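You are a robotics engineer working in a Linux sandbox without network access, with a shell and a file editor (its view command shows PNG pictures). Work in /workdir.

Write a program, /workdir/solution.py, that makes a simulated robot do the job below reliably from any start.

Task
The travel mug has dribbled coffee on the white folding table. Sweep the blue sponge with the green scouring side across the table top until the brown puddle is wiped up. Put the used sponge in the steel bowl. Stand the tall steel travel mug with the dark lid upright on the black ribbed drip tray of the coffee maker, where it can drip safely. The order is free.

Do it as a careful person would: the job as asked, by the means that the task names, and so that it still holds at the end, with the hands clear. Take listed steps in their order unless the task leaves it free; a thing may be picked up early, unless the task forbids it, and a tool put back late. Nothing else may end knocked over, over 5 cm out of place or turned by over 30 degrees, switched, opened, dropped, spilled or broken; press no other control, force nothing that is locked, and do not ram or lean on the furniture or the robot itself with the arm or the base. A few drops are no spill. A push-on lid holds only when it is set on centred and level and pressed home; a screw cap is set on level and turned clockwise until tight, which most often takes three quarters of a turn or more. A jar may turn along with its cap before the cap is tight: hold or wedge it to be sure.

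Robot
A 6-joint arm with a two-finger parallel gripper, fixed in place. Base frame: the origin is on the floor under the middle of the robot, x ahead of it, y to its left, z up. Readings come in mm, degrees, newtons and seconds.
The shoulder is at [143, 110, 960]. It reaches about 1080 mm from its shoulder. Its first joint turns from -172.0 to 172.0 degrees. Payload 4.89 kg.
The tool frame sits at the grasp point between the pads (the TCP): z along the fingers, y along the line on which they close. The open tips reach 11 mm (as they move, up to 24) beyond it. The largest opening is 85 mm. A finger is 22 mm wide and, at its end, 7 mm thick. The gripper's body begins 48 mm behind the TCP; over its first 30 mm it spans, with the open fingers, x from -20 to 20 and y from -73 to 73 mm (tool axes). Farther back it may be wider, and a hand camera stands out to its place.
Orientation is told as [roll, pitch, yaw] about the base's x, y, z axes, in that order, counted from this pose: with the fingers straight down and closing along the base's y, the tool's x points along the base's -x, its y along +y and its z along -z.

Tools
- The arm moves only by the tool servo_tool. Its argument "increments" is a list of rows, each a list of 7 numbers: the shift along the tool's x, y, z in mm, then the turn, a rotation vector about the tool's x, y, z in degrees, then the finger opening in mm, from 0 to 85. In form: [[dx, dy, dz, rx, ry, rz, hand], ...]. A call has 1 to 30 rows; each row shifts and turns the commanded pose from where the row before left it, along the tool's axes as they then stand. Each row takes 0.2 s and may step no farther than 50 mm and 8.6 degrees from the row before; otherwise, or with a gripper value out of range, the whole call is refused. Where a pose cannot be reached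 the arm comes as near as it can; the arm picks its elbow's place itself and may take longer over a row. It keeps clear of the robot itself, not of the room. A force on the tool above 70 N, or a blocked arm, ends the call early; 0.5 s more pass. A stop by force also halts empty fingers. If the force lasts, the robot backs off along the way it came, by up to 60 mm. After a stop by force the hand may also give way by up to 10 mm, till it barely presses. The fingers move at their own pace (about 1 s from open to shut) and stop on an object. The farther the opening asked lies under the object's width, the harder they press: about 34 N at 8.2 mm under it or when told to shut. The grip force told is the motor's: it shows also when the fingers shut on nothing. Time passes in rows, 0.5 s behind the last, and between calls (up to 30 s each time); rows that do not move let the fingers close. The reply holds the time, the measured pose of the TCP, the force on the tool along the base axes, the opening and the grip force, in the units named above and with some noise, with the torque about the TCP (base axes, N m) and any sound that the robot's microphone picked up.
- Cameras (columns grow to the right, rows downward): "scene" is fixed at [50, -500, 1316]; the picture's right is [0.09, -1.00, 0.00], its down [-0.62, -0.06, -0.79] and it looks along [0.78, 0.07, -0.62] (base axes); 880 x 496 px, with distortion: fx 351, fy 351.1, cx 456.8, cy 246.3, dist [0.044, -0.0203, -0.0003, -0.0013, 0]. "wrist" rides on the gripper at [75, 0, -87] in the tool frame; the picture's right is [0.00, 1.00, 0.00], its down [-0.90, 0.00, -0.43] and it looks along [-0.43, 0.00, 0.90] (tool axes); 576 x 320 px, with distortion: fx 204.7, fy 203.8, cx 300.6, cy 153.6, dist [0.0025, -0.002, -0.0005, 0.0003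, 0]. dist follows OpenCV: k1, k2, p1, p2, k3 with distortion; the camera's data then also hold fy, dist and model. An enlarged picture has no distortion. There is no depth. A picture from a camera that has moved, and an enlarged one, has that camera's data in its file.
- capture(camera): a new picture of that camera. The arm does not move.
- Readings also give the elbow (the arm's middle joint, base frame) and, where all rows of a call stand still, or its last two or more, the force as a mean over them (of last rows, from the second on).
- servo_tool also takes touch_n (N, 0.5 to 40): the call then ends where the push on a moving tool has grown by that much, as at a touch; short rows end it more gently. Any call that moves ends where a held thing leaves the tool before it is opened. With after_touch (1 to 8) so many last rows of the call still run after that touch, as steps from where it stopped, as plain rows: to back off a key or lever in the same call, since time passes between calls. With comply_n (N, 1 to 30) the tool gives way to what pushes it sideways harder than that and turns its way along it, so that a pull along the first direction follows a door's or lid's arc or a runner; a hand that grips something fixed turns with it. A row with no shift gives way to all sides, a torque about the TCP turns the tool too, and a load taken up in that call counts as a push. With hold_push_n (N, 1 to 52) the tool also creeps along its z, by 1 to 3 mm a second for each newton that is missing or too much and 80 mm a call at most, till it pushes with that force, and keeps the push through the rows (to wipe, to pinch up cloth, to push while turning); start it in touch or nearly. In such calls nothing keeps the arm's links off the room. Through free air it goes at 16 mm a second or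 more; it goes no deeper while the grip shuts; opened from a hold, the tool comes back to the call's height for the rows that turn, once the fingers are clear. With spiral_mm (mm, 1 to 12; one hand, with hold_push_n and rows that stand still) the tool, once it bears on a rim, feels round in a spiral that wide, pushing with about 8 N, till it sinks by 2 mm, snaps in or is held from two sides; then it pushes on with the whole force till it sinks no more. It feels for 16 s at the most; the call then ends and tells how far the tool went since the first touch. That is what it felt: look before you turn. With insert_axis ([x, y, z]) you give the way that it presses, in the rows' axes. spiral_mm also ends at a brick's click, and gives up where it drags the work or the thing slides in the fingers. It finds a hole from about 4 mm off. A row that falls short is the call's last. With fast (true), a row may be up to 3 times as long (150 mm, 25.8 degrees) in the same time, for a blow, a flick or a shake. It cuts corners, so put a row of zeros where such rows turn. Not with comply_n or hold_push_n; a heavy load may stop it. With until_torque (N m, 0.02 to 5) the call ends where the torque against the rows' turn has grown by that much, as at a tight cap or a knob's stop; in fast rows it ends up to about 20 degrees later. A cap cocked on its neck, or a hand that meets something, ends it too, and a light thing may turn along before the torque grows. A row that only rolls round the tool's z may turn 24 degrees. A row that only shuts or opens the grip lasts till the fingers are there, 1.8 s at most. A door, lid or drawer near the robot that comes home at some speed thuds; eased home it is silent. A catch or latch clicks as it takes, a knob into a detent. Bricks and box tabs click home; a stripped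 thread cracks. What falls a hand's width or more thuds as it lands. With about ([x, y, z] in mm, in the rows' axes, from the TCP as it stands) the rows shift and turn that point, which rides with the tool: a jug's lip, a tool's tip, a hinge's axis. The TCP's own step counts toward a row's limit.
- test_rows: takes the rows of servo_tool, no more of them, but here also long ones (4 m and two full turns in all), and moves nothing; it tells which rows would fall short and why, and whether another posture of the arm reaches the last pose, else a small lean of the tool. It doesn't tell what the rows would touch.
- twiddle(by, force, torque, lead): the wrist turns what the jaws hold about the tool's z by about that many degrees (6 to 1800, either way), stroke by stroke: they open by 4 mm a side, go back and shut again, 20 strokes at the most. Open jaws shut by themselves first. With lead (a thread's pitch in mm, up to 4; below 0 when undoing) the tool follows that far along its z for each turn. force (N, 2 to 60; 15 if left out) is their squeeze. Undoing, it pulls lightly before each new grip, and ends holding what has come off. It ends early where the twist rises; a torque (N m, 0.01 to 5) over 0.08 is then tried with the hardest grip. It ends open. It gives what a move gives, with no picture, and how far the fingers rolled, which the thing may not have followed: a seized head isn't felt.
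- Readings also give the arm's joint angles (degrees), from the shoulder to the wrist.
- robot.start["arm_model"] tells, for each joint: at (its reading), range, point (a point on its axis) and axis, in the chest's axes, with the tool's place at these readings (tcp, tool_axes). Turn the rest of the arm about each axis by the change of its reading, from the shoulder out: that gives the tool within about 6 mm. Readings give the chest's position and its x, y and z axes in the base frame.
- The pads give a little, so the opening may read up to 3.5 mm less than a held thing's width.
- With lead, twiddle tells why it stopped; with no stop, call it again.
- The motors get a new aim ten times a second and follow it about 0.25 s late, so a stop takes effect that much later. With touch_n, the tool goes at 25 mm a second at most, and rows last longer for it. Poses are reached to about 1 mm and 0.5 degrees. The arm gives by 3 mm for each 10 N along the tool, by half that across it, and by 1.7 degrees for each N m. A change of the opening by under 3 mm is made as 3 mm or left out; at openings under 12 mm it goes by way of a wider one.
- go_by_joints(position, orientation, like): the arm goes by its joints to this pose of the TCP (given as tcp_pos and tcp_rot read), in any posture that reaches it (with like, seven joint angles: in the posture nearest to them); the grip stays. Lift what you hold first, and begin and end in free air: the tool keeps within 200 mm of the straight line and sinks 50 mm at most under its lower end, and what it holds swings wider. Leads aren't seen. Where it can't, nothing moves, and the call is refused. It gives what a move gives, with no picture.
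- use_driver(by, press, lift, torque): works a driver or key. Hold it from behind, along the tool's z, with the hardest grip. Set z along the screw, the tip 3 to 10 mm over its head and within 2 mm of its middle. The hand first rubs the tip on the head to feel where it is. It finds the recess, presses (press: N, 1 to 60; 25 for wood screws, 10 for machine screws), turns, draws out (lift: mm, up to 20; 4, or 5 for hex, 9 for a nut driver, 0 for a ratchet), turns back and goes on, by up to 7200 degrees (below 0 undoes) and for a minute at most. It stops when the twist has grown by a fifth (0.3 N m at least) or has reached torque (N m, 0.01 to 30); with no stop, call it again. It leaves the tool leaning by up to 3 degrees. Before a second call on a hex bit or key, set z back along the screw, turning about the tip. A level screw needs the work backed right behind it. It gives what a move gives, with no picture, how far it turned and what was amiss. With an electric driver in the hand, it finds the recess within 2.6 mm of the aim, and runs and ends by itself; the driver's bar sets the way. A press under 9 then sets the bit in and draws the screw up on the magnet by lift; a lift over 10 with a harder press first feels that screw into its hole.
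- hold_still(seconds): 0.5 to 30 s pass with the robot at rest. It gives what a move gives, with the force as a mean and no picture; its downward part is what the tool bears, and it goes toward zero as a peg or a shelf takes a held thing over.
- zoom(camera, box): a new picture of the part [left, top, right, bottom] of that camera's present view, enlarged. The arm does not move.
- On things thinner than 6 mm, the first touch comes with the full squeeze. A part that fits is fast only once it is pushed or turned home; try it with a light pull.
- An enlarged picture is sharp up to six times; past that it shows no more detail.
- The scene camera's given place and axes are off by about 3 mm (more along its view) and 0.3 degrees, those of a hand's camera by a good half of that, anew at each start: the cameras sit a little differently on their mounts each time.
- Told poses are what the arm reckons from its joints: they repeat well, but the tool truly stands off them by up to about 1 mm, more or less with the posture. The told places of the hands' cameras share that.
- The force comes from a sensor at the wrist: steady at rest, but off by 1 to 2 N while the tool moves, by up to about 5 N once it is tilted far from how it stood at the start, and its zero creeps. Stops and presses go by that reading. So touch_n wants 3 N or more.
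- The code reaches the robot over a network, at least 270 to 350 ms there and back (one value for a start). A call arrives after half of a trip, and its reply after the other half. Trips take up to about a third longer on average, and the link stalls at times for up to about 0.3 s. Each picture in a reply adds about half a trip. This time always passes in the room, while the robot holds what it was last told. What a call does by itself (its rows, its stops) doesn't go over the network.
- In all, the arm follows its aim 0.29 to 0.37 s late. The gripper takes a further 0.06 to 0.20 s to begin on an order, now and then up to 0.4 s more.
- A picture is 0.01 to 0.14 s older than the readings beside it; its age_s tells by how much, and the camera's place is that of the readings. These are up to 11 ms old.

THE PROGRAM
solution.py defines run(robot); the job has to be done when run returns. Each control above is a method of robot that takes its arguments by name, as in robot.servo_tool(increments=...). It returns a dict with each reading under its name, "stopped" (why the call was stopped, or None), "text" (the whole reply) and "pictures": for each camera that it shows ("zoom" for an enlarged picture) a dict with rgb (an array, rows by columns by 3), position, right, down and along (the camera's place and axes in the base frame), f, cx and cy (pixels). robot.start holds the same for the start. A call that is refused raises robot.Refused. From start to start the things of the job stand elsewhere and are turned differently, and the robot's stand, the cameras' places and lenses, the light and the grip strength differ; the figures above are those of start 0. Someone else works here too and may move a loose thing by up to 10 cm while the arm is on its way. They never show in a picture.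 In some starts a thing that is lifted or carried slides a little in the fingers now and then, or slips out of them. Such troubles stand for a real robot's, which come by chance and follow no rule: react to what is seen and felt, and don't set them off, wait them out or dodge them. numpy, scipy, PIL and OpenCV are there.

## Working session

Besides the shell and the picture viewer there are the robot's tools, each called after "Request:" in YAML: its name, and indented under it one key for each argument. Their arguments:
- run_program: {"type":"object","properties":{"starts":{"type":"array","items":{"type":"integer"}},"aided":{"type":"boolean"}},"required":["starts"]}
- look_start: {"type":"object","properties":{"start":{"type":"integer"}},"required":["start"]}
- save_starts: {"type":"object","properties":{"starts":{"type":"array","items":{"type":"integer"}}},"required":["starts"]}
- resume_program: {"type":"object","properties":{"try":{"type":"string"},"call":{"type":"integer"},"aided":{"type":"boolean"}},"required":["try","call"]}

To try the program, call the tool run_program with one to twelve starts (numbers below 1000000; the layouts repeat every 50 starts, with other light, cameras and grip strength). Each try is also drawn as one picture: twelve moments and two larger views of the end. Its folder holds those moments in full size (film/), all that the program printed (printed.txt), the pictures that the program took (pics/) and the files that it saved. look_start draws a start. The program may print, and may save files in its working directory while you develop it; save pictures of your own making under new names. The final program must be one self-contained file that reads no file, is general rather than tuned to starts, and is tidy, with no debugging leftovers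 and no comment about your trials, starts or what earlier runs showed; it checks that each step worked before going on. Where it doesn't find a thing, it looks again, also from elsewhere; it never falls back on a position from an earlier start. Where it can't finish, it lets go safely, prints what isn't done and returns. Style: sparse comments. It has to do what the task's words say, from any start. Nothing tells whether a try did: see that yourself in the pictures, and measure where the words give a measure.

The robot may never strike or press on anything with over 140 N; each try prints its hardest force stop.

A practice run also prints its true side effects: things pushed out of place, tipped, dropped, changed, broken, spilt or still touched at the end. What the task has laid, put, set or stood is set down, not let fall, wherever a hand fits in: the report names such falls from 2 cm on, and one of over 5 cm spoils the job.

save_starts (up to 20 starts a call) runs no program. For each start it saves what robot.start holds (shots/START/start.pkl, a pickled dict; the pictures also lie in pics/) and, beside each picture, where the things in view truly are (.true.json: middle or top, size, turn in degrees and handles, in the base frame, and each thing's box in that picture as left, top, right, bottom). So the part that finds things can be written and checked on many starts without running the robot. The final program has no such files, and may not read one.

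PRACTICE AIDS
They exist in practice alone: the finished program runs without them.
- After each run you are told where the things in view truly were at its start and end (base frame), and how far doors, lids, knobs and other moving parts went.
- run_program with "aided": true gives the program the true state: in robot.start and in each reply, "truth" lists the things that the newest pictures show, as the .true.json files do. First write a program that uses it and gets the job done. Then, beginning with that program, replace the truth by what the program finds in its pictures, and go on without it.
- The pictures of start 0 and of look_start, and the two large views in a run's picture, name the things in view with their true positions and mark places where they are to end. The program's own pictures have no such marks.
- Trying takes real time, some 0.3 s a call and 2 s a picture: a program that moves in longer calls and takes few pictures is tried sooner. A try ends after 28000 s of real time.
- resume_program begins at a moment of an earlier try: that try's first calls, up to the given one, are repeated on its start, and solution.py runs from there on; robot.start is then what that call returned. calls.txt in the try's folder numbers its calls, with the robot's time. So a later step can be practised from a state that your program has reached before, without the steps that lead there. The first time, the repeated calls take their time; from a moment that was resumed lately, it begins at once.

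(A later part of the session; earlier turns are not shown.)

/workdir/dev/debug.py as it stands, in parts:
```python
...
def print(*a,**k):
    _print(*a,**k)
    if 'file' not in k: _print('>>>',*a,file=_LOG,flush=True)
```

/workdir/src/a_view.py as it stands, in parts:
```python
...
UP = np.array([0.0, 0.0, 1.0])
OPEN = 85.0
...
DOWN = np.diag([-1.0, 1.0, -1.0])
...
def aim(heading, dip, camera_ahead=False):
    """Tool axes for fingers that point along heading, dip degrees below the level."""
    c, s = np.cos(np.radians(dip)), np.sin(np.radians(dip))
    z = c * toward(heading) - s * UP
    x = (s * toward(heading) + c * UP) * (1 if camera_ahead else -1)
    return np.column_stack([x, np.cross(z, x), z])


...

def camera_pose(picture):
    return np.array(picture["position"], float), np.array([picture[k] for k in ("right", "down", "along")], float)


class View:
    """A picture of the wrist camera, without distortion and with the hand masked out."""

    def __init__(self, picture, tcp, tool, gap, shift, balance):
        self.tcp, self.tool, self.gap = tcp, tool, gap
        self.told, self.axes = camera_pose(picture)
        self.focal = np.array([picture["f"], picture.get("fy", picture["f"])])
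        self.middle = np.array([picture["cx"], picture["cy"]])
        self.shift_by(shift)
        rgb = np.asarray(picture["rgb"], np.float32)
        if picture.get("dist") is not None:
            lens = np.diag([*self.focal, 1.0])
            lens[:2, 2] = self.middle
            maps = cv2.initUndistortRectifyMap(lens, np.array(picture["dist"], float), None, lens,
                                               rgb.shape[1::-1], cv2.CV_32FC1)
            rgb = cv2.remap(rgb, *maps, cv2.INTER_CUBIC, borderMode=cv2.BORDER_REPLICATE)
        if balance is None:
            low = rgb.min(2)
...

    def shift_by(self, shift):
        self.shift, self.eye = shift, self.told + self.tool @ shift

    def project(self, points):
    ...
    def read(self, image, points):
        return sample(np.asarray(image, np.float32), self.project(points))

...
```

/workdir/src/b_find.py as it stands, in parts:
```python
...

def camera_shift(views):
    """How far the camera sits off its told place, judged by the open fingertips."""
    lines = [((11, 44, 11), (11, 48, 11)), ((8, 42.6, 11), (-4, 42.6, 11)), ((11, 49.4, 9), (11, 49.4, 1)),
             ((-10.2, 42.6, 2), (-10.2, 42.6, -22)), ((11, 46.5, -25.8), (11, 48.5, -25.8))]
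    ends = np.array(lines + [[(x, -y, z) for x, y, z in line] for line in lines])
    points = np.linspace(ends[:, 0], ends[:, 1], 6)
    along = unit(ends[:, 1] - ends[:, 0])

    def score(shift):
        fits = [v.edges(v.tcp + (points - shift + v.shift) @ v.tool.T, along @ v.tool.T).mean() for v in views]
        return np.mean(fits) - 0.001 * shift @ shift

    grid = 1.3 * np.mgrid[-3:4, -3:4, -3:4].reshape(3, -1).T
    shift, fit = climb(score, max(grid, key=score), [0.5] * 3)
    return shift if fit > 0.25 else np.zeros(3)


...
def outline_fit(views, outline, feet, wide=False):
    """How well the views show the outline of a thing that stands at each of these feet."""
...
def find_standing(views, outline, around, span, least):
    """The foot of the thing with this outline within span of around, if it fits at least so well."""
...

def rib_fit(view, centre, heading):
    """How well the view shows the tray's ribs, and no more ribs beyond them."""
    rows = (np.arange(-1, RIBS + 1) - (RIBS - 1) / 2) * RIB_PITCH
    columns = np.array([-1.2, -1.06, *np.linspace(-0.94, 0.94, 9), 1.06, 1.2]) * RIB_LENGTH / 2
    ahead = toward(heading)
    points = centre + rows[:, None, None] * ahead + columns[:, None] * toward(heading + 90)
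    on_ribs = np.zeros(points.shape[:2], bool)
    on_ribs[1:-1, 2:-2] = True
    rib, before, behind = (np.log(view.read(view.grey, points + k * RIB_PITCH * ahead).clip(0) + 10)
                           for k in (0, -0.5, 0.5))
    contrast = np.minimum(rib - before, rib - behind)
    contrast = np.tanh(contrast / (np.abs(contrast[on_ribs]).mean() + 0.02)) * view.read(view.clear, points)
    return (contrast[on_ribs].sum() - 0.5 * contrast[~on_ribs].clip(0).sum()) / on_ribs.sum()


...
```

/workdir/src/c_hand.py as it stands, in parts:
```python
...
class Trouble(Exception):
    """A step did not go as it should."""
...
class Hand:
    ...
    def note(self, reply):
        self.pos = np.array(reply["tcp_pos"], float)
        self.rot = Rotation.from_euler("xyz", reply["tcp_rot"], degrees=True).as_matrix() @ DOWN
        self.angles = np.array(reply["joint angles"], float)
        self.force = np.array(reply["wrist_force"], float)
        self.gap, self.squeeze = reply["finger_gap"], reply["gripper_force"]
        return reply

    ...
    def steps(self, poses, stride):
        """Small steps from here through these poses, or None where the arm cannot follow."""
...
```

```bash
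cd /workdir; cat src/c_hand.py src/d_job.py; cat dev/debug.py dev/build.sh dev/probe.py
```

```text
# ---------------------------------------------------------------- moving

class Trouble(Exception):
    """A step did not go as it should."""


class Arm:
    """The arm's kinematics, to tell which poses it reaches."""

    def __init__(self, start):
        model, chest = start["arm_model"], np.array(start["chest position"], float)
        self.at, self.range, self.axes = (np.array(model[k], float) for k in ("at", "range", "axis"))
        self.points, self.tcp = model["point"] + chest, model["tcp"] + chest
        self.tool = np.array(model["tool_axes"], float).T

    def solve(self, pos, rot, angles):
        """Joint angles for this pose in the posture of these angles, or None."""
        angles, posture = np.array(angles, float), np.sign(angles[5])
        for _ in range(60):
            turn, shift, points, axes = np.eye(3), np.zeros(3), [], []
            for point, axis, angle in zip(self.points, self.axes, np.radians(angles - self.at)):
                points.append(turn @ point + shift)
                axes.append(turn @ axis)
                turn = turn @ cv2.Rodrigues(axis * angle)[0]
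                shift = points[-1] - turn @ point
            tcp = turn @ self.tcp + shift
            error = np.r_[pos - tcp, 300 * Rotation.from_matrix(rot @ (turn @ self.tool).T).as_rotvec()]
            if np.linalg.norm(error) < 0.3:
                joints = np.r_[angles[:6], wrap(angles[6])]
                margin = np.minimum(joints - self.range[:, 0], self.range[:, 1] - joints) - (4, 4, -9, 14, 4, 4, 4)
                return angles if margin.min() > 0 and posture * angles[5] > 12 else None
            jacobian = np.vstack([np.cross(axes, tcp - np.array(points)).T, 300 * np.array(axes).T])
            step = jacobian.T @ np.linalg.solve(jacobian @ jacobian.T + 100 * np.eye(6), error)
            angles += np.degrees(step * min(1, 0.3 / np.abs(step).max()))
        return None


class Hand:
    """The gripper with its camera. A pose is (position, axes) of the tool."""

    def __init__(self, robot):
        self.robot, self.arm = robot, Arm(robot.start)
        self.grip, self.shift, self.balance = OPEN, np.zeros(3), None
        self.note(robot.start)
        self.pose = self.pos, self.rot
        eye, axes = camera_pose(robot.start["pictures"]["wrist"])
        self.mount = self.rot.T @ (eye - self.pos), axes @ self.rot

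    def note(self, reply):
        self.pos = np.array(reply["tcp_pos"], float)
        self.rot = Rotation.from_euler("xyz", reply["tcp_rot"], degrees=True).as_matrix() @ DOWN
        self.angles = np.array(reply["joint angles"], float)
        self.force = np.array(reply["wrist_force"], float)
        self.gap, self.squeeze = reply["finger_gap"], reply["gripper_force"]
        return reply

    @property
    def flipped(self):
        return self.angles[5] < 0

    def look(self, box=None):
        if box is None:
            picture = self.robot.capture(camera="wrist")["pictures"]["wrist"]
        else:
            picture = self.robot.zoom(camera="wrist", box=box)["pictures"]["zoom"]
        eye, axes = camera_pose(picture)
        self.rot = Rotation.from_matrix(axes.T @ self.mount[1]).as_matrix()
        self.pos = eye - self.rot @ self.mount[0]
        view = View(picture, self.pos, self.rot, self.gap, self.shift, self.balance)
        self.pose, self.balance = (self.pos, self.rot), view.balance
        return view

    def steps(self, poses, stride):
        """Small steps from here through these poses, or None where the arm cannot follow."""
        (pos, rot), angles, steps = self.pose, self.angles, []
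        for goal, turned in poses:
            swing = Rotation.align_vectors([turned[:, 2]], [rot[:, 2]])[0]
            twist = Rotation.from_matrix((swing.as_matrix() @ rot).T @ turned).as_rotvec(degrees=True)[2]
            angles = self.arm.solve(goal, turned, angles + np.r_[np.zeros(6), twist])
            if angles is None:
                return None
            # Roll the way round that keeps the last joint off its stop.
            twist += wrap(angles[6]) - angles[6]
            angles[6] = wrap(angles[6])
            count = max(np.linalg.norm(goal - pos) / stride, np.hypot(np.degrees(swing.magnitude()), twist) / 8)
            for t in np.linspace(0, 1, int(count) + 2)[1:]:
                roll = Rotation.from_euler("z", t * twist, degrees=True).as_matrix()
                steps.append((pos + t * (goal - pos), cv2.Rodrigues(t * swing.as_rotvec())[0] @ rot @ roll))
            pos, rot = goal, turned
        return steps

    def move(self, *poses, stride=40, rest=1, touch=None):
        """Goes through these poses. With touch (N) it stops at a touch and tells whether there was one."""
        steps = self.steps(poses, stride)
        if steps is None:
            raise Trouble("a pose is out of reach")
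        steps = [self.pose] + steps
        steps += steps[-1:] * rest
        rows = [[*map(float, a.T @ (q - p)), *map(float, Rotation.from_matrix(a.T @ b).as_rotvec(degrees=True)),
                 float(self.grip)] for (p, a), (q, b) in zip(steps, steps[1:])]
        for i in range(0, len(rows), 30):
            options = {"touch_n": touch} if touch else {}
            stopped = self.note(self.robot.servo_tool(increments=rows[i:i + 30], **options))["stopped"]
            if stopped:
                self.pose = self.pos, self.rot
                if touch and "force" in stopped:
                    return True
                raise Trouble(stopped)
        self.pose = steps[-1]
        if np.linalg.norm(self.pos - self.pose[0]) > 10 or np.abs(self.rot - self.pose[1]).max() > 0.07:
            self.pose = self.pos, self.rot
            raise Trouble("the arm fell short of a pose")
        return False

    def shift_by(self, shift, **how):
        return self.move((self.pose[0] + shift, self.pose[1]), **how)

        self.grip = opening
        self.move(rest=4)

    def change_posture(self, pos, rot, flipped):
        like = [bearing(pos) - 12, 0, 0, 105, *((20, -90) if flipped else (100, 90)), 0]
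        angles = self.arm.solve(pos, rot, like)
        rpy = Rotation.from_matrix(rot @ DOWN).as_euler("xyz", degrees=True)
        self.note(self.robot.go_by_joints(position=pos.tolist(), orientation=rpy.tolist(), like=angles.tolist()))
        self.pose = self.pos, self.rot
        if self.flipped != flipped:
            raise Trouble("the wrist did not turn over")


# ---------------------------------------------------------------- the job

# Headings from the robot, and dips of the fingers, to look round from.
LOOKOUTS = ((-18, 80), (-40, 66), (-60, 74), (-48, 86), (-28, 58), (-80, 72), (2, 70), (-54, 58))
ZOOMS = ([144, 70, 432, 230], [0, 70, 288, 230], [288, 70, 576, 230])
CARRIED = {None: [], "sponge": [(x, 0, 20, 27) for x in (-22, 0, 22)], "mug": [(x, 0, 0, 43) for x in (0, -40, -76)]}
NECK = 119


class Job:
    def __init__(self, robot):
        self.hand = Hand(robot)
        self.table = self.puddle = self.stains = self.sponge = self.bowl = self.mug = self.tray = None
        self.held = self.taken_at = None

    # -- keeping clear

    def room(self, pos, rot, gap=None, ignore=None):
        """The least distance from the hand, with what it holds, to the things that stand about."""
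        spheres = np.vstack([hand_spheres(gap or self.hand.grip), *CARRIED[self.held]])
        centres, gaps = pos + spheres[:, :3] @ rot.T, [np.full(len(spheres), 999.0)]
        for name, radius, height in (("bowl", BOWL_RADIUS + 2, BOWL_HEIGHT), ("mug", 42, MUG_HEIGHT)):
            foot = getattr(self, name)
            if foot is not None and name not in (ignore, self.held):
                out, up = np.linalg.norm((centres - foot)[:, :2], axis=1), centres[:, 2] - foot[2] - height
                gaps.append(box_distance(np.c_[out - radius, up]))
                if name == "bowl":
                    gaps[-1] = np.maximum(gaps[-1], np.hypot(out, up) - radius - 6)
        if self.tray is not None:
            axes = np.array([toward(self.tray.heading), toward(self.tray.heading + 90), UP])
            local = (centres - at_height(self.tray.centre, self.table)) @ axes.T
            gaps += [box_distance(np.maximum(low - local, local - high)) for low, high in MACHINE]
        return (np.min(gaps, 0) - spheres[:, 3]).min()

    def roomiest(self, options, enough=25, **how):
        """Of these (drawback, poses) options, the poses that are in reach and leave the most room."""
        def merit(option):
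            return min(enough, *(self.room(*pose, **how) for pose in option[1])) - option[0]

        for _, poses in sorted(options, key=merit, reverse=True):
            if self.hand.steps(poses, 1000):
                return poses
        raise Trouble("no way to reach it")

    def travel(self, pos, rot):
        """Goes to a pose, backward or upward round what is in the way."""
        start, turned = self.hand.pose
        wanted = min(20, self.room(start, turned) - 1, self.room(pos, rot) - 1)
        back = -toward(bearing(start + pos))
        routes = [[(pos, rot)]]
        for up, away in sorted(product((0, 60, 130, 220), (0, 70, 140, 220)), key=lambda d: 2 * d[0] + d[1])[1:]:
            first, last = (start + up * UP + away * back, turned), (pos + up * UP + away * back, rot)
            routes += [[*via, (pos, rot)] for via in ([first], [last], [first, last])]
        for route in routes:
            steps = self.hand.steps(route, 15)
            if steps and all(self.room(*step) >= wanted for step in steps):
                return self.hand.move(*route, stride={None: 40, "sponge": 30, "mug": 20}[self.held])
        raise Trouble("no clear way")

    def posture(self, flipped):
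        """Turns the wrist over: flipped, it holds the fingers level with the camera above them."""
        if self.hand.flipped != flipped:
            poses = {False: (530 * toward(-40) + 1090 * UP, aim(-45, 90)),
                     True: (620 * toward(-40) + 1070 * UP, aim(-42, 0, True))}
            self.travel(*poses[not flipped])
            self.hand.change_posture(*poses[flipped], flipped)

    # -- looking round

    def survey(self, *wanted):
        """Looks from one place after another till it knows where the wanted things are."""
        hand, views = self.hand, []
        for heading, dip in LOOKOUTS:
            if all(getattr(self, name) is not None for name in wanted):
                return
            rot = aim(heading, dip - 48, True) if hand.flipped else aim(heading, dip)
            self.travel(550 * toward(heading) + 1090 * UP, rot)
            views.append(hand.look())
            if self.table is None and (len(views) < 3 or not self.measure_table(views)):
                continue
            for view in reversed(views):
                if self.sponge is None and "sponge" in wanted:
                    self.sponge = find_sponge(view, self.table)
            middle = at_height(700 * toward(-35), self.table)
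            for name, outline in (("bowl", bowl_outline), ("mug", mug_outline)):
                if getattr(self, name) is None and name in wanted:
                    setattr(self, name, find_standing(views[-3:], outline, middle, 550, 0.33))
            for box in ZOOMS:
                if self.tray is None and "tray" in wanted:
                    self.tray = find_tray(hand.look(box), self.table)
        missing = [name for name in wanted if getattr(self, name) is None]
        if missing:
            raise Trouble("not found: " + ", ".join(missing))

    def measure_table(self, views):
        self.hand.shift = camera_shift(views)
        for view in views:
            view.shift_by(self.hand.shift)
        self.puddle = self.stains = find_puddle(views)
        if self.puddle is not None:
            self.table = self.puddle[0, 2]
        return self.table is not None

    def look_round(self):
        self.survey("table", "sponge", "bowl", "mug", "tray")

    # -- holding

    def still_held(self):
        return self.hand.gap > self.hand.grip + 0.3 and self.hand.squeeze > 1.5

    def check_held(self):
        if not self.still_held():
            raise Trouble(f"the {self.held} is not in the fingers")

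    def recover(self):
        """After trouble: lets go of nothing that is still held, and backs off a little."""
        hand = self.hand
        hand.move(rest=2)
        if self.held and self.still_held():
            return
        if self.held:
            setattr(self, self.held, None)
            self.held = None
        hand.set_grip(OPEN)
        if self.table is not None and hand.pos[2] < self.table + 260:
            hand.shift_by(-110 * hand.rot[:, 2], stride=20)

    def put_back(self):
        """Sets what is held down where it was taken."""
        if self.held:
            pos, rot = self.taken_at
            self.travel(pos + 20 * UP, rot)
            self.hand.move((pos - 5 * UP, rot), stride=2, touch=3)
            self.hand.set_grip(OPEN)
            self.held = None
            self.hand.shift_by(-110 * rot[:, 2], stride=20)

    # -- the sponge

    def sponge_grasp(self, opening):
        foot, heading, size = self.sponge
        grasp = foot + max(34, size[2] - 15) * UP
        options = []
        for side, lean, slide in product((0, 180), (0, -8, 8, -15, 15), (0, -12, 12)):
            rot = aim(heading + side, 90) @ Rotation.from_euler("x", lean, degrees=True).as_matrix()
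            pos = grasp + slide * rot[:, 0]
            drawback = 0.4 * abs(lean) + 0.3 * abs(slide) + 2 * (toward(heading + side) @ foot < 0)
            options.append((drawback, [(pos - d * rot[:, 2], rot) for d in (70, 35, 0)]))
        return self.roomiest(options, 12, gap=opening)[::2]

    def take_sponge(self):
        hand = self.hand
        self.posture(False)
        for _ in range(5):
            self.survey("sponge")
            expected = self.sponge
            hover, _ = self.sponge_grasp(expected.size[1] + 16)
            self.travel(*hover)
            self.sponge = find_sponge(hand.look(), self.table)
            if (self.sponge and apart(self.sponge.foot, expected.foot) < 12
                    and abs(wrap(2 * (self.sponge.heading - expected.heading))) < 24):
                break
        else:
            raise Trouble("the sponge does not keep its place")
        width = self.sponge.size[1]
        hover, grasp = self.sponge_grasp(width + 16)
        hand.grip = width + 16
        self.travel(*hover)
        if hand.move(grasp, stride=5, touch=5):
            raise Trouble("a finger met something on the way down to the sponge")
        hand.set_grip(0.7 * width)
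        self.held, self.taken_at = "sponge", grasp
        hand.move(hover, stride=15)
        self.check_held()

    def inspect(self):
        """Looks down on the puddle's place for stains, and for where the bowl stands now."""
        middle = self.puddle.mean(0)
        options = []
        for heading in range(0, 360, 15):
            rot = aim(heading, 90, True)
            drawback = 10 * abs(rot[:, 0] @ unit(self.bowl - middle)) - rot[:, 0] @ self.hand.rot[:, 0]
            options.append((drawback, [(middle - 75 * rot[:, 0] + 220 * UP, rot)]))
        self.travel(*self.roomiest(options)[0])
        view = self.hand.look()
        bowl = find_standing([view], bowl_outline, at_height(self.bowl, self.table), 120, 0.3)
        self.bowl = self.bowl if bowl is None else bowl
        self.stains = find_stains(self.hand.look([140, 0, 460, 178]), self.puddle)

    def sweep(self):
        """Sweeps the sponge to and fro across the stains, broadside on."""
        hand, options = self.hand, []
        z = self.table + self.taken_at[0][2] - self.sponge.foot[2]
        for heading in range(0, 360, 15):
            rot = aim(heading, 90, True)
            x, y = (self.stains @ rot[:, :2]).T
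            spread = max(8, np.ptp(x) / 2 - 20)
            lanes = (x.min() + x.max()) / 2 + np.linspace(-spread, spread, 2 + int(spread // 12))
            ends = [y.min() - 25, y.max() + 25]
            corners = [(lane, end) for i, lane in enumerate([*lanes, lanes.mean()]) for end in ends[::(-1) ** i]]
            drawback = -2 * rot[:, 0] @ hand.rot[:, 0]
            path = [c for a, b in zip(corners, corners[1:]) for c in np.linspace(a, b, 3)[:2]] + corners[-1:]
            options.append((drawback, [(at_height(rot[:, :2] @ c, z), rot) for c in path]))
        path = self.roomiest(options, 35)
        start, rot = path[0]
        self.travel(start + 35 * UP, rot)
        hand.move((start - 7 * UP, rot), stride=3, touch=4)
        self.check_held()
        pressed = max(hand.pos[2] - 3, z - 8)
        hand.move(*[(at_height(pos, pressed), rot) for pos, _ in path], stride=20)
        hand.shift_by(50 * UP, stride=20)
        self.check_held()

    def wipe(self):
        self.survey("table", "bowl")
        if not self.held:
            self.take_sponge()
        for _ in range(5):
            self.inspect()
            if not len(self.stains):
                return
            self.sweep()
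        raise Trouble("stains remain")

    def bowl_approach(self):
        """Poses short of the bowl, over it and in it; a far bowl needs the fingers slanted."""
        rim, options = self.bowl + BOWL_HEIGHT * UP, []
        for dip, turn in product(range(85, 44, -5), (-30, -45, 15, 30)):
            heading = bearing(rim) + turn
            rot = aim(heading, dip, True)
            short = rim - 95 * toward(heading) + 110 * UP
            poses = [(short, rot)] + [(rim + d * rot[:, 2], rot) for d in (-70, 10, 50)]
            options.append((0.5 * (85 - dip) + 0.1 * abs(turn + 30), poses))
        return self.roomiest(options, ignore="bowl")

    def bowl_stays(self):
        expected = self.bowl
        self.bowl = find_standing([self.hand.look()], bowl_outline, at_height(expected, self.table), 120, 0.24)
        return self.bowl is not None and apart(self.bowl, expected) < 15

    def stow_sponge(self):
        hand = self.hand
        self.survey("table")
        if not self.held:
            self.take_sponge()
        for _ in range(6):
            self.survey("bowl")
            self.travel(*self.bowl_approach()[0])
            if self.bowl_stays():
                self.travel(*self.bowl_approach()[1])
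                if self.bowl_stays():
                    break
        else:
            raise Trouble("the bowl does not keep its place")
        short, over, inside, bottom = self.bowl_approach()
        self.check_held()
        hand.move(over, inside, stride=15)
        hand.move(bottom, stride=3, touch=3)
        hand.set_grip(OPEN)
        self.held = self.sponge = None
        hand.move(over, short, stride=20)
        if not self.sponge_in_bowl(hand.look()):
            raise Trouble("the sponge does not show in the bowl")

    def sponge_in_bowl(self, view):
        bowl = find_standing([view], bowl_outline, at_height(self.bowl, self.table), 120, 0.24)
        self.bowl = self.bowl if bowl is None else bowl
        for pixels, _, _ in patches(view, view.spongy > 0.8, 80):
            middle, area = footprint(view, pixels, self.table + 45)
            if apart(middle, self.bowl) < 55 and 1500 < area < 12000:
                return True
        return False

    # -- the mug

    def near_tray(self, ahead, left, z):
        return at_height(self.tray.centre + ahead * toward(self.tray.heading) + left * toward(self.tray.heading + 90), z)

    def sight_tray(self):
        for left, turn in ((60, -10), (0, 0), (110, -25)):
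            self.survey("tray")
            self.travel(self.near_tray(-160, left, self.table + 230), aim(self.tray.heading + turn, 25, True))
            self.tray = find_tray(self.hand.look([100, 10, 500, 232]), self.table)
            if self.tray:
                return
        raise Trouble("the drip tray does not show from close by")

    def mug_approach(self):
        """Poses to see the mug from, in front of it, and round its neck."""
        neck, options = self.mug + NECK * UP, []
        for turn in range(-60, 61, 10):
            heading = self.tray.heading + turn
            level = aim(heading, 0, True)
            above = (neck - 150 * toward(heading) + 110 * UP, aim(heading, 25, True))
            options.append((0.3 * abs(turn), [above] + [(neck - d * toward(heading), level) for d in (80, 40, 0)]))
        above, front, _, grasp = self.roomiest(options, 15, ignore="mug")
        return above, front, grasp

    def mug_stays(self, leeway):
        expected = self.mug
        self.mug = find_standing([self.hand.look()], mug_outline, expected, 120, 0.3)
        return self.mug is not None and apart(self.mug, expected) < leeway

    def take_mug(self):
        hand = self.hand
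        for _ in range(6):
            self.survey("mug")
            self.travel(*self.mug_approach()[0])
            if self.mug_stays(25):
                self.travel(*self.mug_approach()[1])
                if self.mug_stays(10):
                    break
        else:
            raise Trouble("the mug does not keep its place")
        _, front, grasp = self.mug_approach()
        if hand.move(front, grasp, stride=5, touch=5) or not self.mug_stays(6):
            raise Trouble("the mug is not between the fingers")
        hand.set_grip(55)
        self.held, self.taken_at = "mug", grasp
        hand.shift_by(14 * UP, stride=5)
        self.check_held()

    def mug_in_hand(self):
        """Where the mug's foot is from the tool, in the base's axes."""
        view = self.hand.look()
        self.check_held()
        foot = find_standing([view], mug_outline, view.tcp - (NECK + 3) * UP, 8, 0.2)
        if foot is None:
            self.put_back()
            raise Trouble("the mug sits askew in the fingers")
        return foot - view.tcp

    def stand_mug(self):
        hand = self.hand
        self.survey("table")
        if not self.held:
            self.posture(True)
            self.sight_tray()
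            self.take_mug()
        level, top = aim(self.tray.heading, 0, True), self.tray.centre[2]
        self.travel(self.near_tray(-175, 40, hand.pos[2]), level)
        hand.move((self.near_tray(-175, 40, top + NECK + 19), level), stride=20)
        offset = self.mug_in_hand()
        before, over, down = [(self.near_tray(ahead, 0, top + up) - offset, level)
                              for ahead, up in ((-120, 16), (-4, 16), (-4, -14))]
        hand.move(before, stride=20)
        if hand.move(over, stride=5, touch=6):
            hand.move(before, stride=10)
            raise Trouble("the mug met something on the way in")
        if not hand.move(down, stride=2, touch=4) or abs(hand.pos[2] + offset[2] - top) > 11:
            hand.move(over, before, stride=10)
            raise Trouble("the mug did not come to rest on the tray")
        foot = at_height(hand.pos + offset, top)
        hand.set_grip(OPEN)
        self.held = None
        hand.shift_by(-110 * level[:, 2], stride=15)
        self.mug = find_standing([hand.look()], mug_outline, foot, 20, 0.18)
        if self.mug is None:
            raise Trouble("the mug does not show upright on the tray")


def run(robot):
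    job, undone = Job(robot), []
    for step, text in ((job.look_round, None), (job.wipe, "the puddle is not wiped up"),
                       (job.stow_sponge, "the sponge is not in the bowl"),
                       (job.stand_mug, "the mug is not on the drip tray")):
        for attempt in range(5 if text else 1):
            try:
                if attempt:
                    job.recover()
                step()
                break
            except (Trouble, robot.Refused) as trouble:
                print("Trouble:", trouble)
        else:
            undone += [text] * bool(text)
    print("Not done: " + "; ".join(undone) if undone else "Done.")


# ======== dev logging
import pickle as _pk, time as _tm, traceback as _tb
_LOG=open('log.txt','w'); _S={'n':0,'T':{},'last':{}}
np.set_printoptions(precision=1,suppress=True,linewidth=200)
def _log(*a): print(*a,file=_LOG,flush=True)
def _r(x):
    if isinstance(x,np.ndarray): return x if x.size<5 else ('pts',len(x),x.mean(0) if len(x) else '')
    if isinstance(x,tuple): return [_r(y) for y in x]
    if isinstance(x,float): return round(float(x),2)
    return x
_note=Hand.note
def _n(s,r):
    _note(s,r); _S['r']=r; return _tr(s,r)
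def _tr(s,r):
    for t in r.get('truth') or []:
        _S['T'][t['name']]=t
        if t['name'] in('sponge','steel bowl','travel mug'):
            c=np.array(t['centre']); l=_S['last'].get(t['name'])
            if l is None or np.linalg.norm(c-l)>1.5: _log('      ##',t['name'],c,'rel',s.rot.T@(c-s.pos),t.get('tilt',''))
            _S['last'][t['name']]=c
    return r
Hand.note=_n
_look=Hand.look
def _l(s,box=None):
    rb=s.robot
    class P:
        def capture(_,**k): _S['p']=rb.capture(**k); return _S['p']
        def zoom(_,**k): _S['p']=rb.zoom(**k); return _S['p']
    s.robot=P(); p0=s.pos; v=_look(s,box); s.robot=rb; r=_tr(s,_S['p']); tag=_tb.extract_stack()[-2].name+('Z' if box else '')
    _pk.dump((r['pictures']['zoom' if box else 'wrist'],dict(_S['T']),s.pos,Rotation.from_matrix(s.rot@DOWN).as_euler('xyz',degrees=True),s.gap,s.shift),open(f"v_{_S['n']:02d}_{tag}.pkl",'wb'))
    _log('  look',_S['n'],tag,s.pos-p0); _S['n']+=1; return v
Hand.look=_l
_move=Hand.move
def _m(s,*p,**k):
    who='/'.join(f.name for f in _tb.extract_stack()[-3:-1]); e=''; res=None
    try: res=_move(s,*p,**k); return res
    except Trouble as t: e='TROUBLE '+str(t); raise
    finally: _log('  move',who,len(p),s.pos,'err',s.pos-p[-1][0] if p else '','q',np.round(s.angles).astype(int),'F',s.force,'gap',s.gap,s.squeeze,'t',_S['r']['time_s'],'TOUCH' if res else '',e)
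Hand.move=_m
_climb=climb
def climb(*a):
    r=_climb(*a); _S.setdefault('fits',[]).append(round(float(r[1]),2)); return r
def _wrap(name):
    f=globals()[name]
    def g(*a):
        _S['fits']=[]; t=_tm.process_time(); r=f(*a); fits=_S['fits'][1::2] if name=='find_standing' else sorted(_S['fits'])[::-1][:3]
        _log('   ',name,a[1].__name__ if name=='find_standing' else '',_r(r),fits,round(_tm.process_time()-t,1),'s'); return r
    globals()[name]=g
for _k in('camera_shift','find_puddle','find_stains','find_sponge','find_standing','find_tray'): _wrap(_k)
_rm=Job.roomiest
def _ro(s,o,enough=25,**k):
    r=_rm(s,o,enough,**k); _log('    roomiest',_tb.extract_stack()[-2].name,round(min(s.room(*p,**k) for p in r),1),'z',np.round(100*r[-1][1][:,2]),'x',round(float(bearing(r[-1][1][:,0])))); return r
Job.roomiest=_ro
_print=print
def print(*a,**k):
    _print(*a,**k)
    if 'file' not in k: _print('>>>',*a,file=_LOG,flush=True)
cd /workdir; if [ "$1" = final ]; then cat src/[a-d]_*.py > solution.py; else cat src/[a-d]_*.py dev/debug.py "$@" > solution.py; fi; python -m py_compile solution.py && wc -l solution.py

def run(robot):
    r=robot.start
    r=robot.hold_still(seconds=0.5); _log({k:v for k,v in r.items() if k not in('truth','text','pictures')})
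    R=Rotation.from_euler("xyz", r["tcp_rot"], degrees=True).as_matrix() @ DOWN
    def go(d,g,n=1,**k):
        r=robot.servo_tool(increments=[[*map(float,R.T@np.array(d)/n),0,0,0,g]]*n,**k)
        T={t['name']:t for t in r['truth']}; p=np.array(r['tcp_pos'])
        _log(r['time_s'],p,r['wrist_force'],r['moment'],r['finger_gap'],r['gripper_force'],[(R.T@(T[k]['centre']-p),T[k]['tilt']) for k in('travel mug','travel mug lid') if k in T],r['stopped'])
    for rows in ([[0,0,-20,0,0,0,85]],[[0,0,-20,0,0,0,85],[200,-500,-300,0,0,0,85]],[[0,0,900,0,0,0,85]]):
        t=robot.test_rows(increments=rows); _log({k:v for k,v in t.items() if k not in('truth',)})
    go([0,0,-32],85,8,touch_n=4)
    r=robot.capture(camera='wrist'); cv2.imwrite('a.png',r['pictures']['wrist']['rgb'][:,:,::-1])
    go([0,0,0],55,4)
    go([0,0,40],55,4)
    for i in range(9):
        go(np.array([-0.88,0.47,0] if i<3 else [-0.93,-0.37,0])*40,55,2)
    for i in range(3): go([0,0,35],55,2)
    for i in range(6): go(np.array([.7,.7,0])*80*(-1)**i,55,4)
    r=robot.capture(camera='wrist'); cv2.imwrite('b.png',r['pictures']['wrist']['rgb'][:,:,::-1])
```

```bash
cd /workdir; ls runs runs/012_start22 dev; cat runs/012_start22/log.txt | cut -c1-260 | tail -40; cat runs/012_start22/printed.txt | tail
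```

```text
dev:
base.py
build.sh
data.py
debug.py
ex1.py
ex2.py
ex3.py
ex4.py
mv.py
mv2.py
probe.py
show.py
util.py
vs.py

runs:
002_start1
004_start0
005_start0
006_start1
006_start2
006_start3
006_start4
006_start5
006_start6
007_start25
007_start4
008_start10
008_start11
008_start12
008_start13
008_start14
008_start15
008_start16
008_start7
008_start8
008_start9
009_start10
009_start22
010_start22
011_start22
012_start22

runs/012_start22:
a.png
b.png
calls.txt
film
film.png
log.txt
pics
printed.txt
solution.py
{'stopped': None, 'time_s': 129.4, 'tcp_pos': [658.6, -558.3, 847.1], 'tcp_rot': [135.6, 89.8, -89.3], 'wrist_force': [-0.4, 1.6, -2.9], 'mean force': [-0.37, 1.63, -2.91], 'moment': [-0.28, -0.25, -0.05], 'finger_gap': 85.2, 'gripper_force': 0.1, 'joint angle
{'stopped': None, 'text': 'every row is in reach', 'every row is in reach': '', 'pictures': {}}
{'stopped': None, 'text': 'every row is in reach', 'every row is in reach': '', 'pictures': {}}
{'stopped': None, 'text': 'would fall short: row 1 (row 1: joint 3 at its end (1 is at the shoulder); short by 648.0 mm and 0.0 degrees; no clear posture reaches the last pose from here)', 'would fall short': 'row 1 (row 1: joint 3 at its end (1 is at the shou
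132.8 [ 658.4 -558.5  815.1] [-0.8, 1.6, -2.4] [-0.23, -0.26, -0.02] 85.2 0.0 [(array([-9.1,  0.6,  0. ]), 0), (array([58.9,  0.8,  0.2]), 0)] None
135.4 [ 658.2 -558.7  815.3] [-1.6, 0.5, -2.0] [-0.29, -0.28, -0.04] 79.0 21.0 [(array([-9.3, -0.4, -0.7]), 0), (array([58.7, -0.9,  0.2]), 0)] None
137.1 [ 658.7 -557.8  854.8] [-0.3, 1.4, -3.8] [-0.34, -0.36, -0.06] 74.7 20.2 [(array([-47.8,  -0.2,   1.6]), 0), (array([20.2, -0. ,  1.8]), 0)] None
138.4 [ 623.5 -539.8  854.2] [0.2, 1.1, -2.9] [-0.3, -0.29, -0.08] 74.7 20.9 [(array([-47.2,  -0.3,   1.8]), 0), (array([20.8, -0.2,  2. ]), 0)] None
139.7 [ 587.9 -520.8  854.3] [0.2, 0.8, -3.2] [-0.31, -0.28, -0.04] 74.7 20.8 [(array([-47.3,  -0. ,   1.5]), 0), (array([20.7, -0.6,  2.4]), 0)] None
141.1 [ 552.6 -502.7  854.6] [0.4, 1.4, -3.1] [-0.3, -0.31, -0.13] 74.7 20.8 [(array([-47.6,  -0.2,   1.8]), 0), (array([20.4, -0. ,  2. ]), 0)] None
142.4 [ 515.2 -517.1  854.1] [-0.5, 1.9, -3.4] [-0.15, -0.27, -0.04] 74.7 21.3 [(array([-48.1,   0.7,   1.8]), 0), (array([19.9, -0.6,  2. ]), 0)] None
143.7 [ 478.3 -532.   854.2] [0.3, 1.5, -3.2] [-0.32, -0.3, -0.12] 74.7 20.8 [(array([-48.2,   0.8,   1.8]), 0), (array([19.8, -0.4,  2. ]), 0)] None
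145.0 [ 440.8 -547.2  854.1] [0.2, 1.5, -3.2] [-0.32, -0.29, -0.12] 74.7 20.5 [(array([-48.1,   0.3,   2. ]), 0), (array([19.9, -0.2,  2.9]), 0)] None
146.3 [ 403.5 -562.1  854.1] [0.0, 1.1, -3.7] [-0.34, -0.36, -0.05] 74.7 20.8 [(array([-48.1,   0.2,   2.3]), 0), (array([19.9, -0.4,  1.7]), 0)] None
147.7 [ 366.2 -576.6  854.3] [-0.3, 1.2, -2.5] [-0.25, -0.22, -0.03] 74.7 20.5 [(array([-48.3,   0.3,   1.4]), 0), (array([19.7, -0.2,  2.3]), 0)] None
149.0 [ 329.  -592.1  853.9] [-0.2, 1.5, -3.0] [-0.29, -0.28, -0.07] 74.7 20.9 [(array([-47.9,   0.5,   1.9]), 0), (array([20.1, -0.7,  2.1]), 0)] None
150.3 [ 329.2 -591.7  890. ] [-0.5, 1.3, -6.5] [-0.39, -0.4, -0.03] 74.7 20.6 [(array([-48. ,   0.9,   2.1]), 0), (array([20. , -0.3,  2.2]), 0)] None
151.6 [ 329.  -591.7  924.8] [-0.3, 2.1, -5.8] [-0.33, -0.33, -0.13] 74.7 20.6 [(array([-47.8,   0.8,   2.2]), 0), (array([20.2, -0.4,  2.4]), 0)] None
152.9 [ 328.7 -591.9  959.6] [-0.4, 1.2, -6.2] [-0.38, -0.34, -0.03] 74.7 21.1 [(array([-47.6,  -0.3,   1.6]), 0), (array([20.4, -0.1,  1.7]), 0)] None
154.6 [ 384.2 -535.2  959.9] [-0.9, 1.3, -5.6] [-0.33, -0.31, 0.01] 74.7 20.6 [(array([-47.9,   0.6,   1.7]), 0), (array([20.1,  0.1,  2.6]), 0)] None
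156.5 [ 328.6 -591.6  959.7] [-0.4, 1.4, -5.6] [-0.28, -0.27, -0.07] 74.7 20.5 [(array([-47.7,  -0.1,   1.9]), 0), (array([20.3,  0.1,  2. ]), 0)] None
158.2 [ 384.4 -534.9  959.4] [-0.1, 0.8, -5.2] [-0.27, -0.27, 0.0] 74.7 20.8 [(array([-47.4,   0.2,   2.5]), 0), (array([20.6, -0.3,  2. ]), 0)] None
159.9 [ 328.5 -591.6  959.7] [-0.1, 1.0, -5.3] [-0.25, -0.25, -0.06] 74.7 20.6 [(array([-47.7,  -0.2,   1.9]), 0), (array([20.3, -0. ,  2.1]), 0)] None
161.6 [ 384.7 -534.9  959.6] [-0.8, 0.9, -5.6] [-0.31, -0.28, 0.05] 74.7 21.3 [(array([-47.6,   0.5,   2.3]), 0), (array([20.4, -0.1,  1.7]), 0)] None
163.3 [ 328.9 -590.9  959.5] [0.0, 1.8, -5.8] [-0.28, -0.32, -0.12] 74.7 20.6 [(array([-47.5,   0.6,   2.1]), 0), (array([20.5,  0.1,  1.6]), 0)] None
```

View /workdir/start0/pics/000_scene.png

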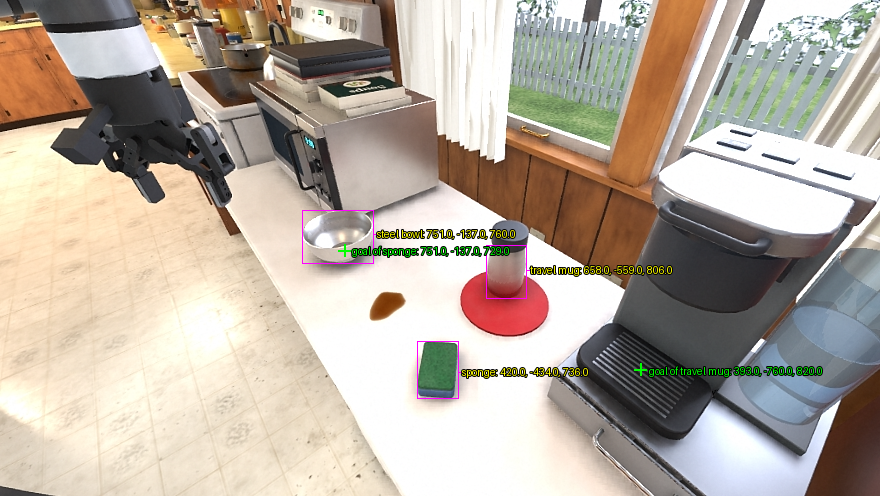

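```bash
cd /workdir; grep -n "sweep\|stains\|find_puddle\|take_sponge" runs/010_start22/log.txt | cut -c1-230; cat dev/data.py | head -40
```

```text
11:    find_puddle  ('pts', 2146, array([ 571.3, -291.5,  722.5])) [] 0.0 s
18:  move take_sponge/travel 1 [ 313.8 -578.1  824.8] err [-0.3 -1.6  0.6] q [-82  28   0 111 151  81  55] F [ 0.   0.3 -0.4] gap 85.2 0.1 t 15.7  
19:  look 4 take_sponge [2.2 0.4 0. ]
22:  move take_sponge/travel 1 [ 318.6 -578.6  824.2] err [-2.3 -0.6  0. ] q [-82  29   0 110 151  81  55] F [-0.3  0.3 -0.9] gap 76.3 0.0 t 17.8  
23:  move wipe/take_sponge 1 [ 331.8 -591.7  756.7] err [-1.8 -0.7  0.2] q [-80  38   0 108 159  82  56] F [-0.7  0.4 -0.1] gap 76.3 0.0 t 21.9  
25:  move take_sponge/set_grip 0 [ 331.2 -591.7  758.3] err  q [-80  38   0 108 159  82  56] F [-1.4  1.4  3.8] gap 44.0 5.6 t 24.2  
27:  move wipe/take_sponge 1 [ 318.6 -578.3  824.3] err [-2.3 -0.3  0.1] q [-82  29   0 110 151  81  55] F [ 0.1  0.5 -0.6] gap 41.5 0.1 t 27.3  TROUBLE stopped in row 6: the held thing left the tool; the commanded pose is now the
39:  move take_sponge/travel 1 [ 290.7 -616.5  826.2] err [-0.1 -0.9  0.3] q [-84  33   0  98 134  82  18] F [0.  0.7 0. ] gap 85.2 0.2 t 44.3  
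40:  look 7 take_sponge [2.1 0.7 0. ]
43:  move take_sponge/travel 1 [ 284.  -615.6  824.3] err [-2.  -0.8  0.1] q [-87  32   0 101 137  76  15] F [-0.1  0.8 -0.5] gap 76.3 0.2 t 46.4  
44:  move wipe/take_sponge 1 [ 301.2 -619.3  756.5] err [-2.5 -0.8 -0. ] q [-86  40   0 101 145  76  17] F [0.1 0.4 0.5] gap 76.3 0.1 t 50.5  
46:  move take_sponge/set_grip 0 [ 301.4 -619.5  757.8] err  q [-86  40   0 101 145  76  17] F [-1.7  0.6  4. ] gap 44.0 6.5 t 52.8  
48:  move wipe/take_sponge 1 [ 284.2 -615.4  824.4] err [-1.8 -0.6  0.2] q [-87  32   0 101 137  76  15] F [ 0.   0.3 -1.5] gap 43.1 3.3 t 54.9  
55:    find_stains  ('pts', 8910, array([ 581.4, -292.2,  722.5])) [] 0.0 s
56:    roomiest sweep 91.7 z [   0.    0. -100.] x 60
58:  move sweep/travel 1 [ 508.8 -265.3  792.8] err [-2.3 -0.1  1.3] q [-45  24   0 120 143  90  75] F [ 0.1 -0.5  0.1] gap 43.1 3.6 t 62.3  
60:  move wipe/sweep 1 [ 508.8 -265.4  765.2] err [-2.3 -0.2 15.7] q [-45  27   0 120 148  90  75] F [-0.1  0.4  2.1] gap 43.7 4.7 t 65.6 TOUCH 
63:  move wipe/sweep 15 [ 518.2 -254.4  763. ] err [ 0.7 -0.3  0.8] q [-44  28   0 120 148  90  76] F [ 1.8 -0.6  3. ] gap 43.7 5.3 t 75.5  
65:  move sweep/shift_by 1 [ 517.6 -254.1  811.3] err [ 0.1 -0.  -0.9] q [-44  22   0 119 140  90  76] F [ 0.2  0.2 -0.8] gap 43.1 3.6 t 77.2  
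72:    find_stains  [] [] 0.0 s
import sys,glob,pickle,json,time; sys.path.insert(0,'/workdir/dev')
import numpy as np, cv2
for f in sorted(glob.glob('/workdir/src/[ab]_*.py')): exec(compile(open(f).read(),f,'exec'))
from util import sheet
np.set_printoptions(precision=1,suppress=True,linewidth=200)
def rot_of(rpy): return Rotation.from_euler('xyz',rpy,degrees=True).as_matrix()@DOWN
GAP={'wiped':43,'bowl':43,'bowl2':43,'mugheld':70,'mugheld2':70}
def views(d,shift=np.zeros(3)):
    out={}; bal=None
    for f in sorted(glob.glob(d+'/v_*.pkl')):
        x=pickle.load(open(f,'rb')); p,T,pos,rot=x[:4]; tag=f.split('/')[-1][5:-4]
        pos=np.array(pos); R=rot_of(rot)
        if len(x)==4:
            st=pickle.load(open('/workdir/shots/%s/start.pkl'%d.split('start')[-1],'rb')); w=st['pictures']['wrist']; Rs=rot_of(st['tcp_rot'])
            ax=lambda p:np.array([p[k] for k in('right','down','along')])
            R=ax(p).T@ax(w)@Rs; pos=p['position']-R@Rs.T@(w['position']-np.array(st['tcp_pos']))
        v=View(p,pos,R,x[4] if len(x)>4 else GAP.get(tag,85),shift,bal); bal=v.balance; v.T=T; v.tag=tag
        out[tag if tag not in out else tag+f.split('/')[-1][2:4]]=v
    return out
def draw(v,pts=(),k=1,gam=1,mask=False):
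    im=(255*(v.rgb[:,:,::-1].clip(0,255)/255)**gam).astype(np.uint8)
    if mask: im[v.free<0.5,2]=160
    im=cv2.resize(im,None,fx=k,fy=k,interpolation=cv2.INTER_CUBIC)
    for P in pts:
        for q in v.project(np.reshape(P,(-1,3))): cv2.circle(im,tuple(np.int32(np.round(((q+0.5)*k-0.5).clip(-999,9999)))),1,(0,255,255),-1)
    return im
```

```bash
cd /workdir; python - <<'E'
import re
def sub(f,a,b):
    s=open(f).read(); assert s.count(a)==1,(f,a,s.count(a)); open(f,'w').write(s.replace(a,b))
A,B,C,D=('src/a_view.py','src/b_find.py','src/c_hand.py','src/d_job.py')
sub(A,'''def camera_pose(picture):
    return np.array(picture["position"], float), np.array([picture[k] for k in ("right", "down", "along")], float)


''','')
sub(A,'''gap, shift, balance):
        self.tcp, self.tool, self.gap = tcp, tool, gap
        self.told, self.axes = camera_pose(picture)
''','''gap, mount, balance):
        self.tcp, self.tool, self.mount = tcp, tool, mount
        self.axes = np.array([picture[k] for k in ("right", "down", "along")], float)
''')
sub(A,'''        self.shift_by(shift)
        rgb''','''        rgb''')
sub(A,'''    def shift_by(self, shift):
        self.shift, self.eye = shift, self.told + self.tool @ shift
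''','''    @property
    def eye(self):
        return self.tcp + self.tool @ self.mount
''')
sub(B,'''def camera_shift(views):
    """How far the camera sits off its told place, judged by the open fingertips."""''','''def camera_shift(views):
    """How far the camera sits off its mount in these views, judged by the open fingertips."""''')
sub(B,'(points - shift + v.shift)','(points - shift)')
sub(B,'''def rib_fit(view''','''def find_held_mug(view):
    """The foot of the mug that hangs between the fingers."""
    feet = view.tcp - np.arange(60, 156, 3)[:, None] * UP
    fits = outline_fit([view], mug_outline, feet, True)
    return find_standing([view], mug_outline, feet[fits.argmax()], 6, 0.2)


def rib_fit(view''')
sub(C,'''        self.grip, self.shift, self.balance = OPEN, np.zeros(3), None
''','''        self.grip, self.balance = OPEN, None
''')
sub(C,'''        eye, axes = camera_pose(robot.start["pictures"]["wrist"])
        self.mount = self.rot.T @ (eye - self.pos), axes @ self.rot
''','''        self.mount = self.rot.T @ (robot.start["pictures"]["wrist"]["position"] - self.pos)
''')
sub(C,'''        if box is None:
            picture''','''        self.note(self.robot.hold_still(seconds=0.5))
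        if box is None:
            picture''')
sub(C,'''        eye, axes = camera_pose(picture)
        self.rot = Rotation.from_matrix(axes.T @ self.mount[1]).as_matrix()
        self.pos = eye - self.rot @ self.mount[0]
        view = View(picture, self.pos, self.rot, self.gap, self.shift, self.balance)
''','''        view = View(picture, self.pos, self.rot, self.gap, self.mount, self.balance)
''')
sub(C,'''    def move(self''','''    def rows(self, steps):
        return [[*map(float, a.T @ (q - p)), *map(float, Rotation.from_matrix(a.T @ b).as_rotvec(degrees=True)),
                 float(self.grip)] for (p, a), (q, b) in zip([self.pose] + steps, steps)]

    def reaches(self, steps):
        """Whether the robot lets the arm follow these steps."""
        some = steps[::-1 - len(steps) // 30][::-1]
        return "would fall short" not in self.robot.test_rows(increments=self.rows(some))

    def move(self''')
sub(C,'''        steps = [self.pose] + steps
        steps += steps[-1:] * rest
        rows = [[*map(float, a.T @ (q - p)), *map(float, Rotation.from_matrix(a.T @ b).as_rotvec(degrees=True)),
                 float(self.grip)] for (p, a), (q, b) in zip(steps, steps[1:])]
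''','''        steps += [steps[-1] if steps else self.pose] * rest
        rows = self.rows(steps)
''')
sub(C,'''        rpy = Rotation.from_matrix(rot @ DOWN).as_euler("xyz", degrees=True)
''','''        rpy = np.array(cv2.RQDecomp3x3(rot @ DOWN)[0])
''')
sub(C,'''(620''' if False else '''class Trouble(Exception):
    """A step did not go as it should."""
''','''class Trouble(Exception):
    """A step did not go as it should."""


class NoWay(Trouble):
    """The arm cannot get there; it has not moved."""
''')
sub(C,'raise Trouble("a pose is out of reach")','raise NoWay("a pose is out of reach")')
E
python - <<'E'
import numpy as np, cv2
from scipy.spatial.transform import Rotation
import sys; sys.path.insert(0,'/workdir/dev')
exec(open('/workdir/src/a_view.py').read())
for r in (aim(-42,0,True),aim(-42,5,True),aim(-45,90),aim(-42,10,True)):
    e=np.array(cv2.RQDecomp3x3(r@DOWN)[0]); print(e,np.abs(Rotation.from_euler('xyz',e,degrees=True).as_matrix()@DOWN-r).max(), Rotation.from_matrix(r@DOWN).as_euler('xyz',degrees=True))
E
```

```text
[  0.  90. 138.] 4.440892098500626e-16 [-138.   90.    0.]
[  0.  85. 138.] 5.551115123125783e-16 [-3.81666562e-14  8.50000000e+01  1.38000000e+02]
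[  0.   0. -45.] 1.1102230246251565e-16 [  0.   0. -45.]
[  0.  80. 138.] 5.551115123125783e-16 [1.27222187e-14 8.00000000e+01 1.38000000e+02]<sys>:0: UserWarning: Gimbal lock detected. Setting third angle to zero since it is not possible to uniquely determine all angles.
```

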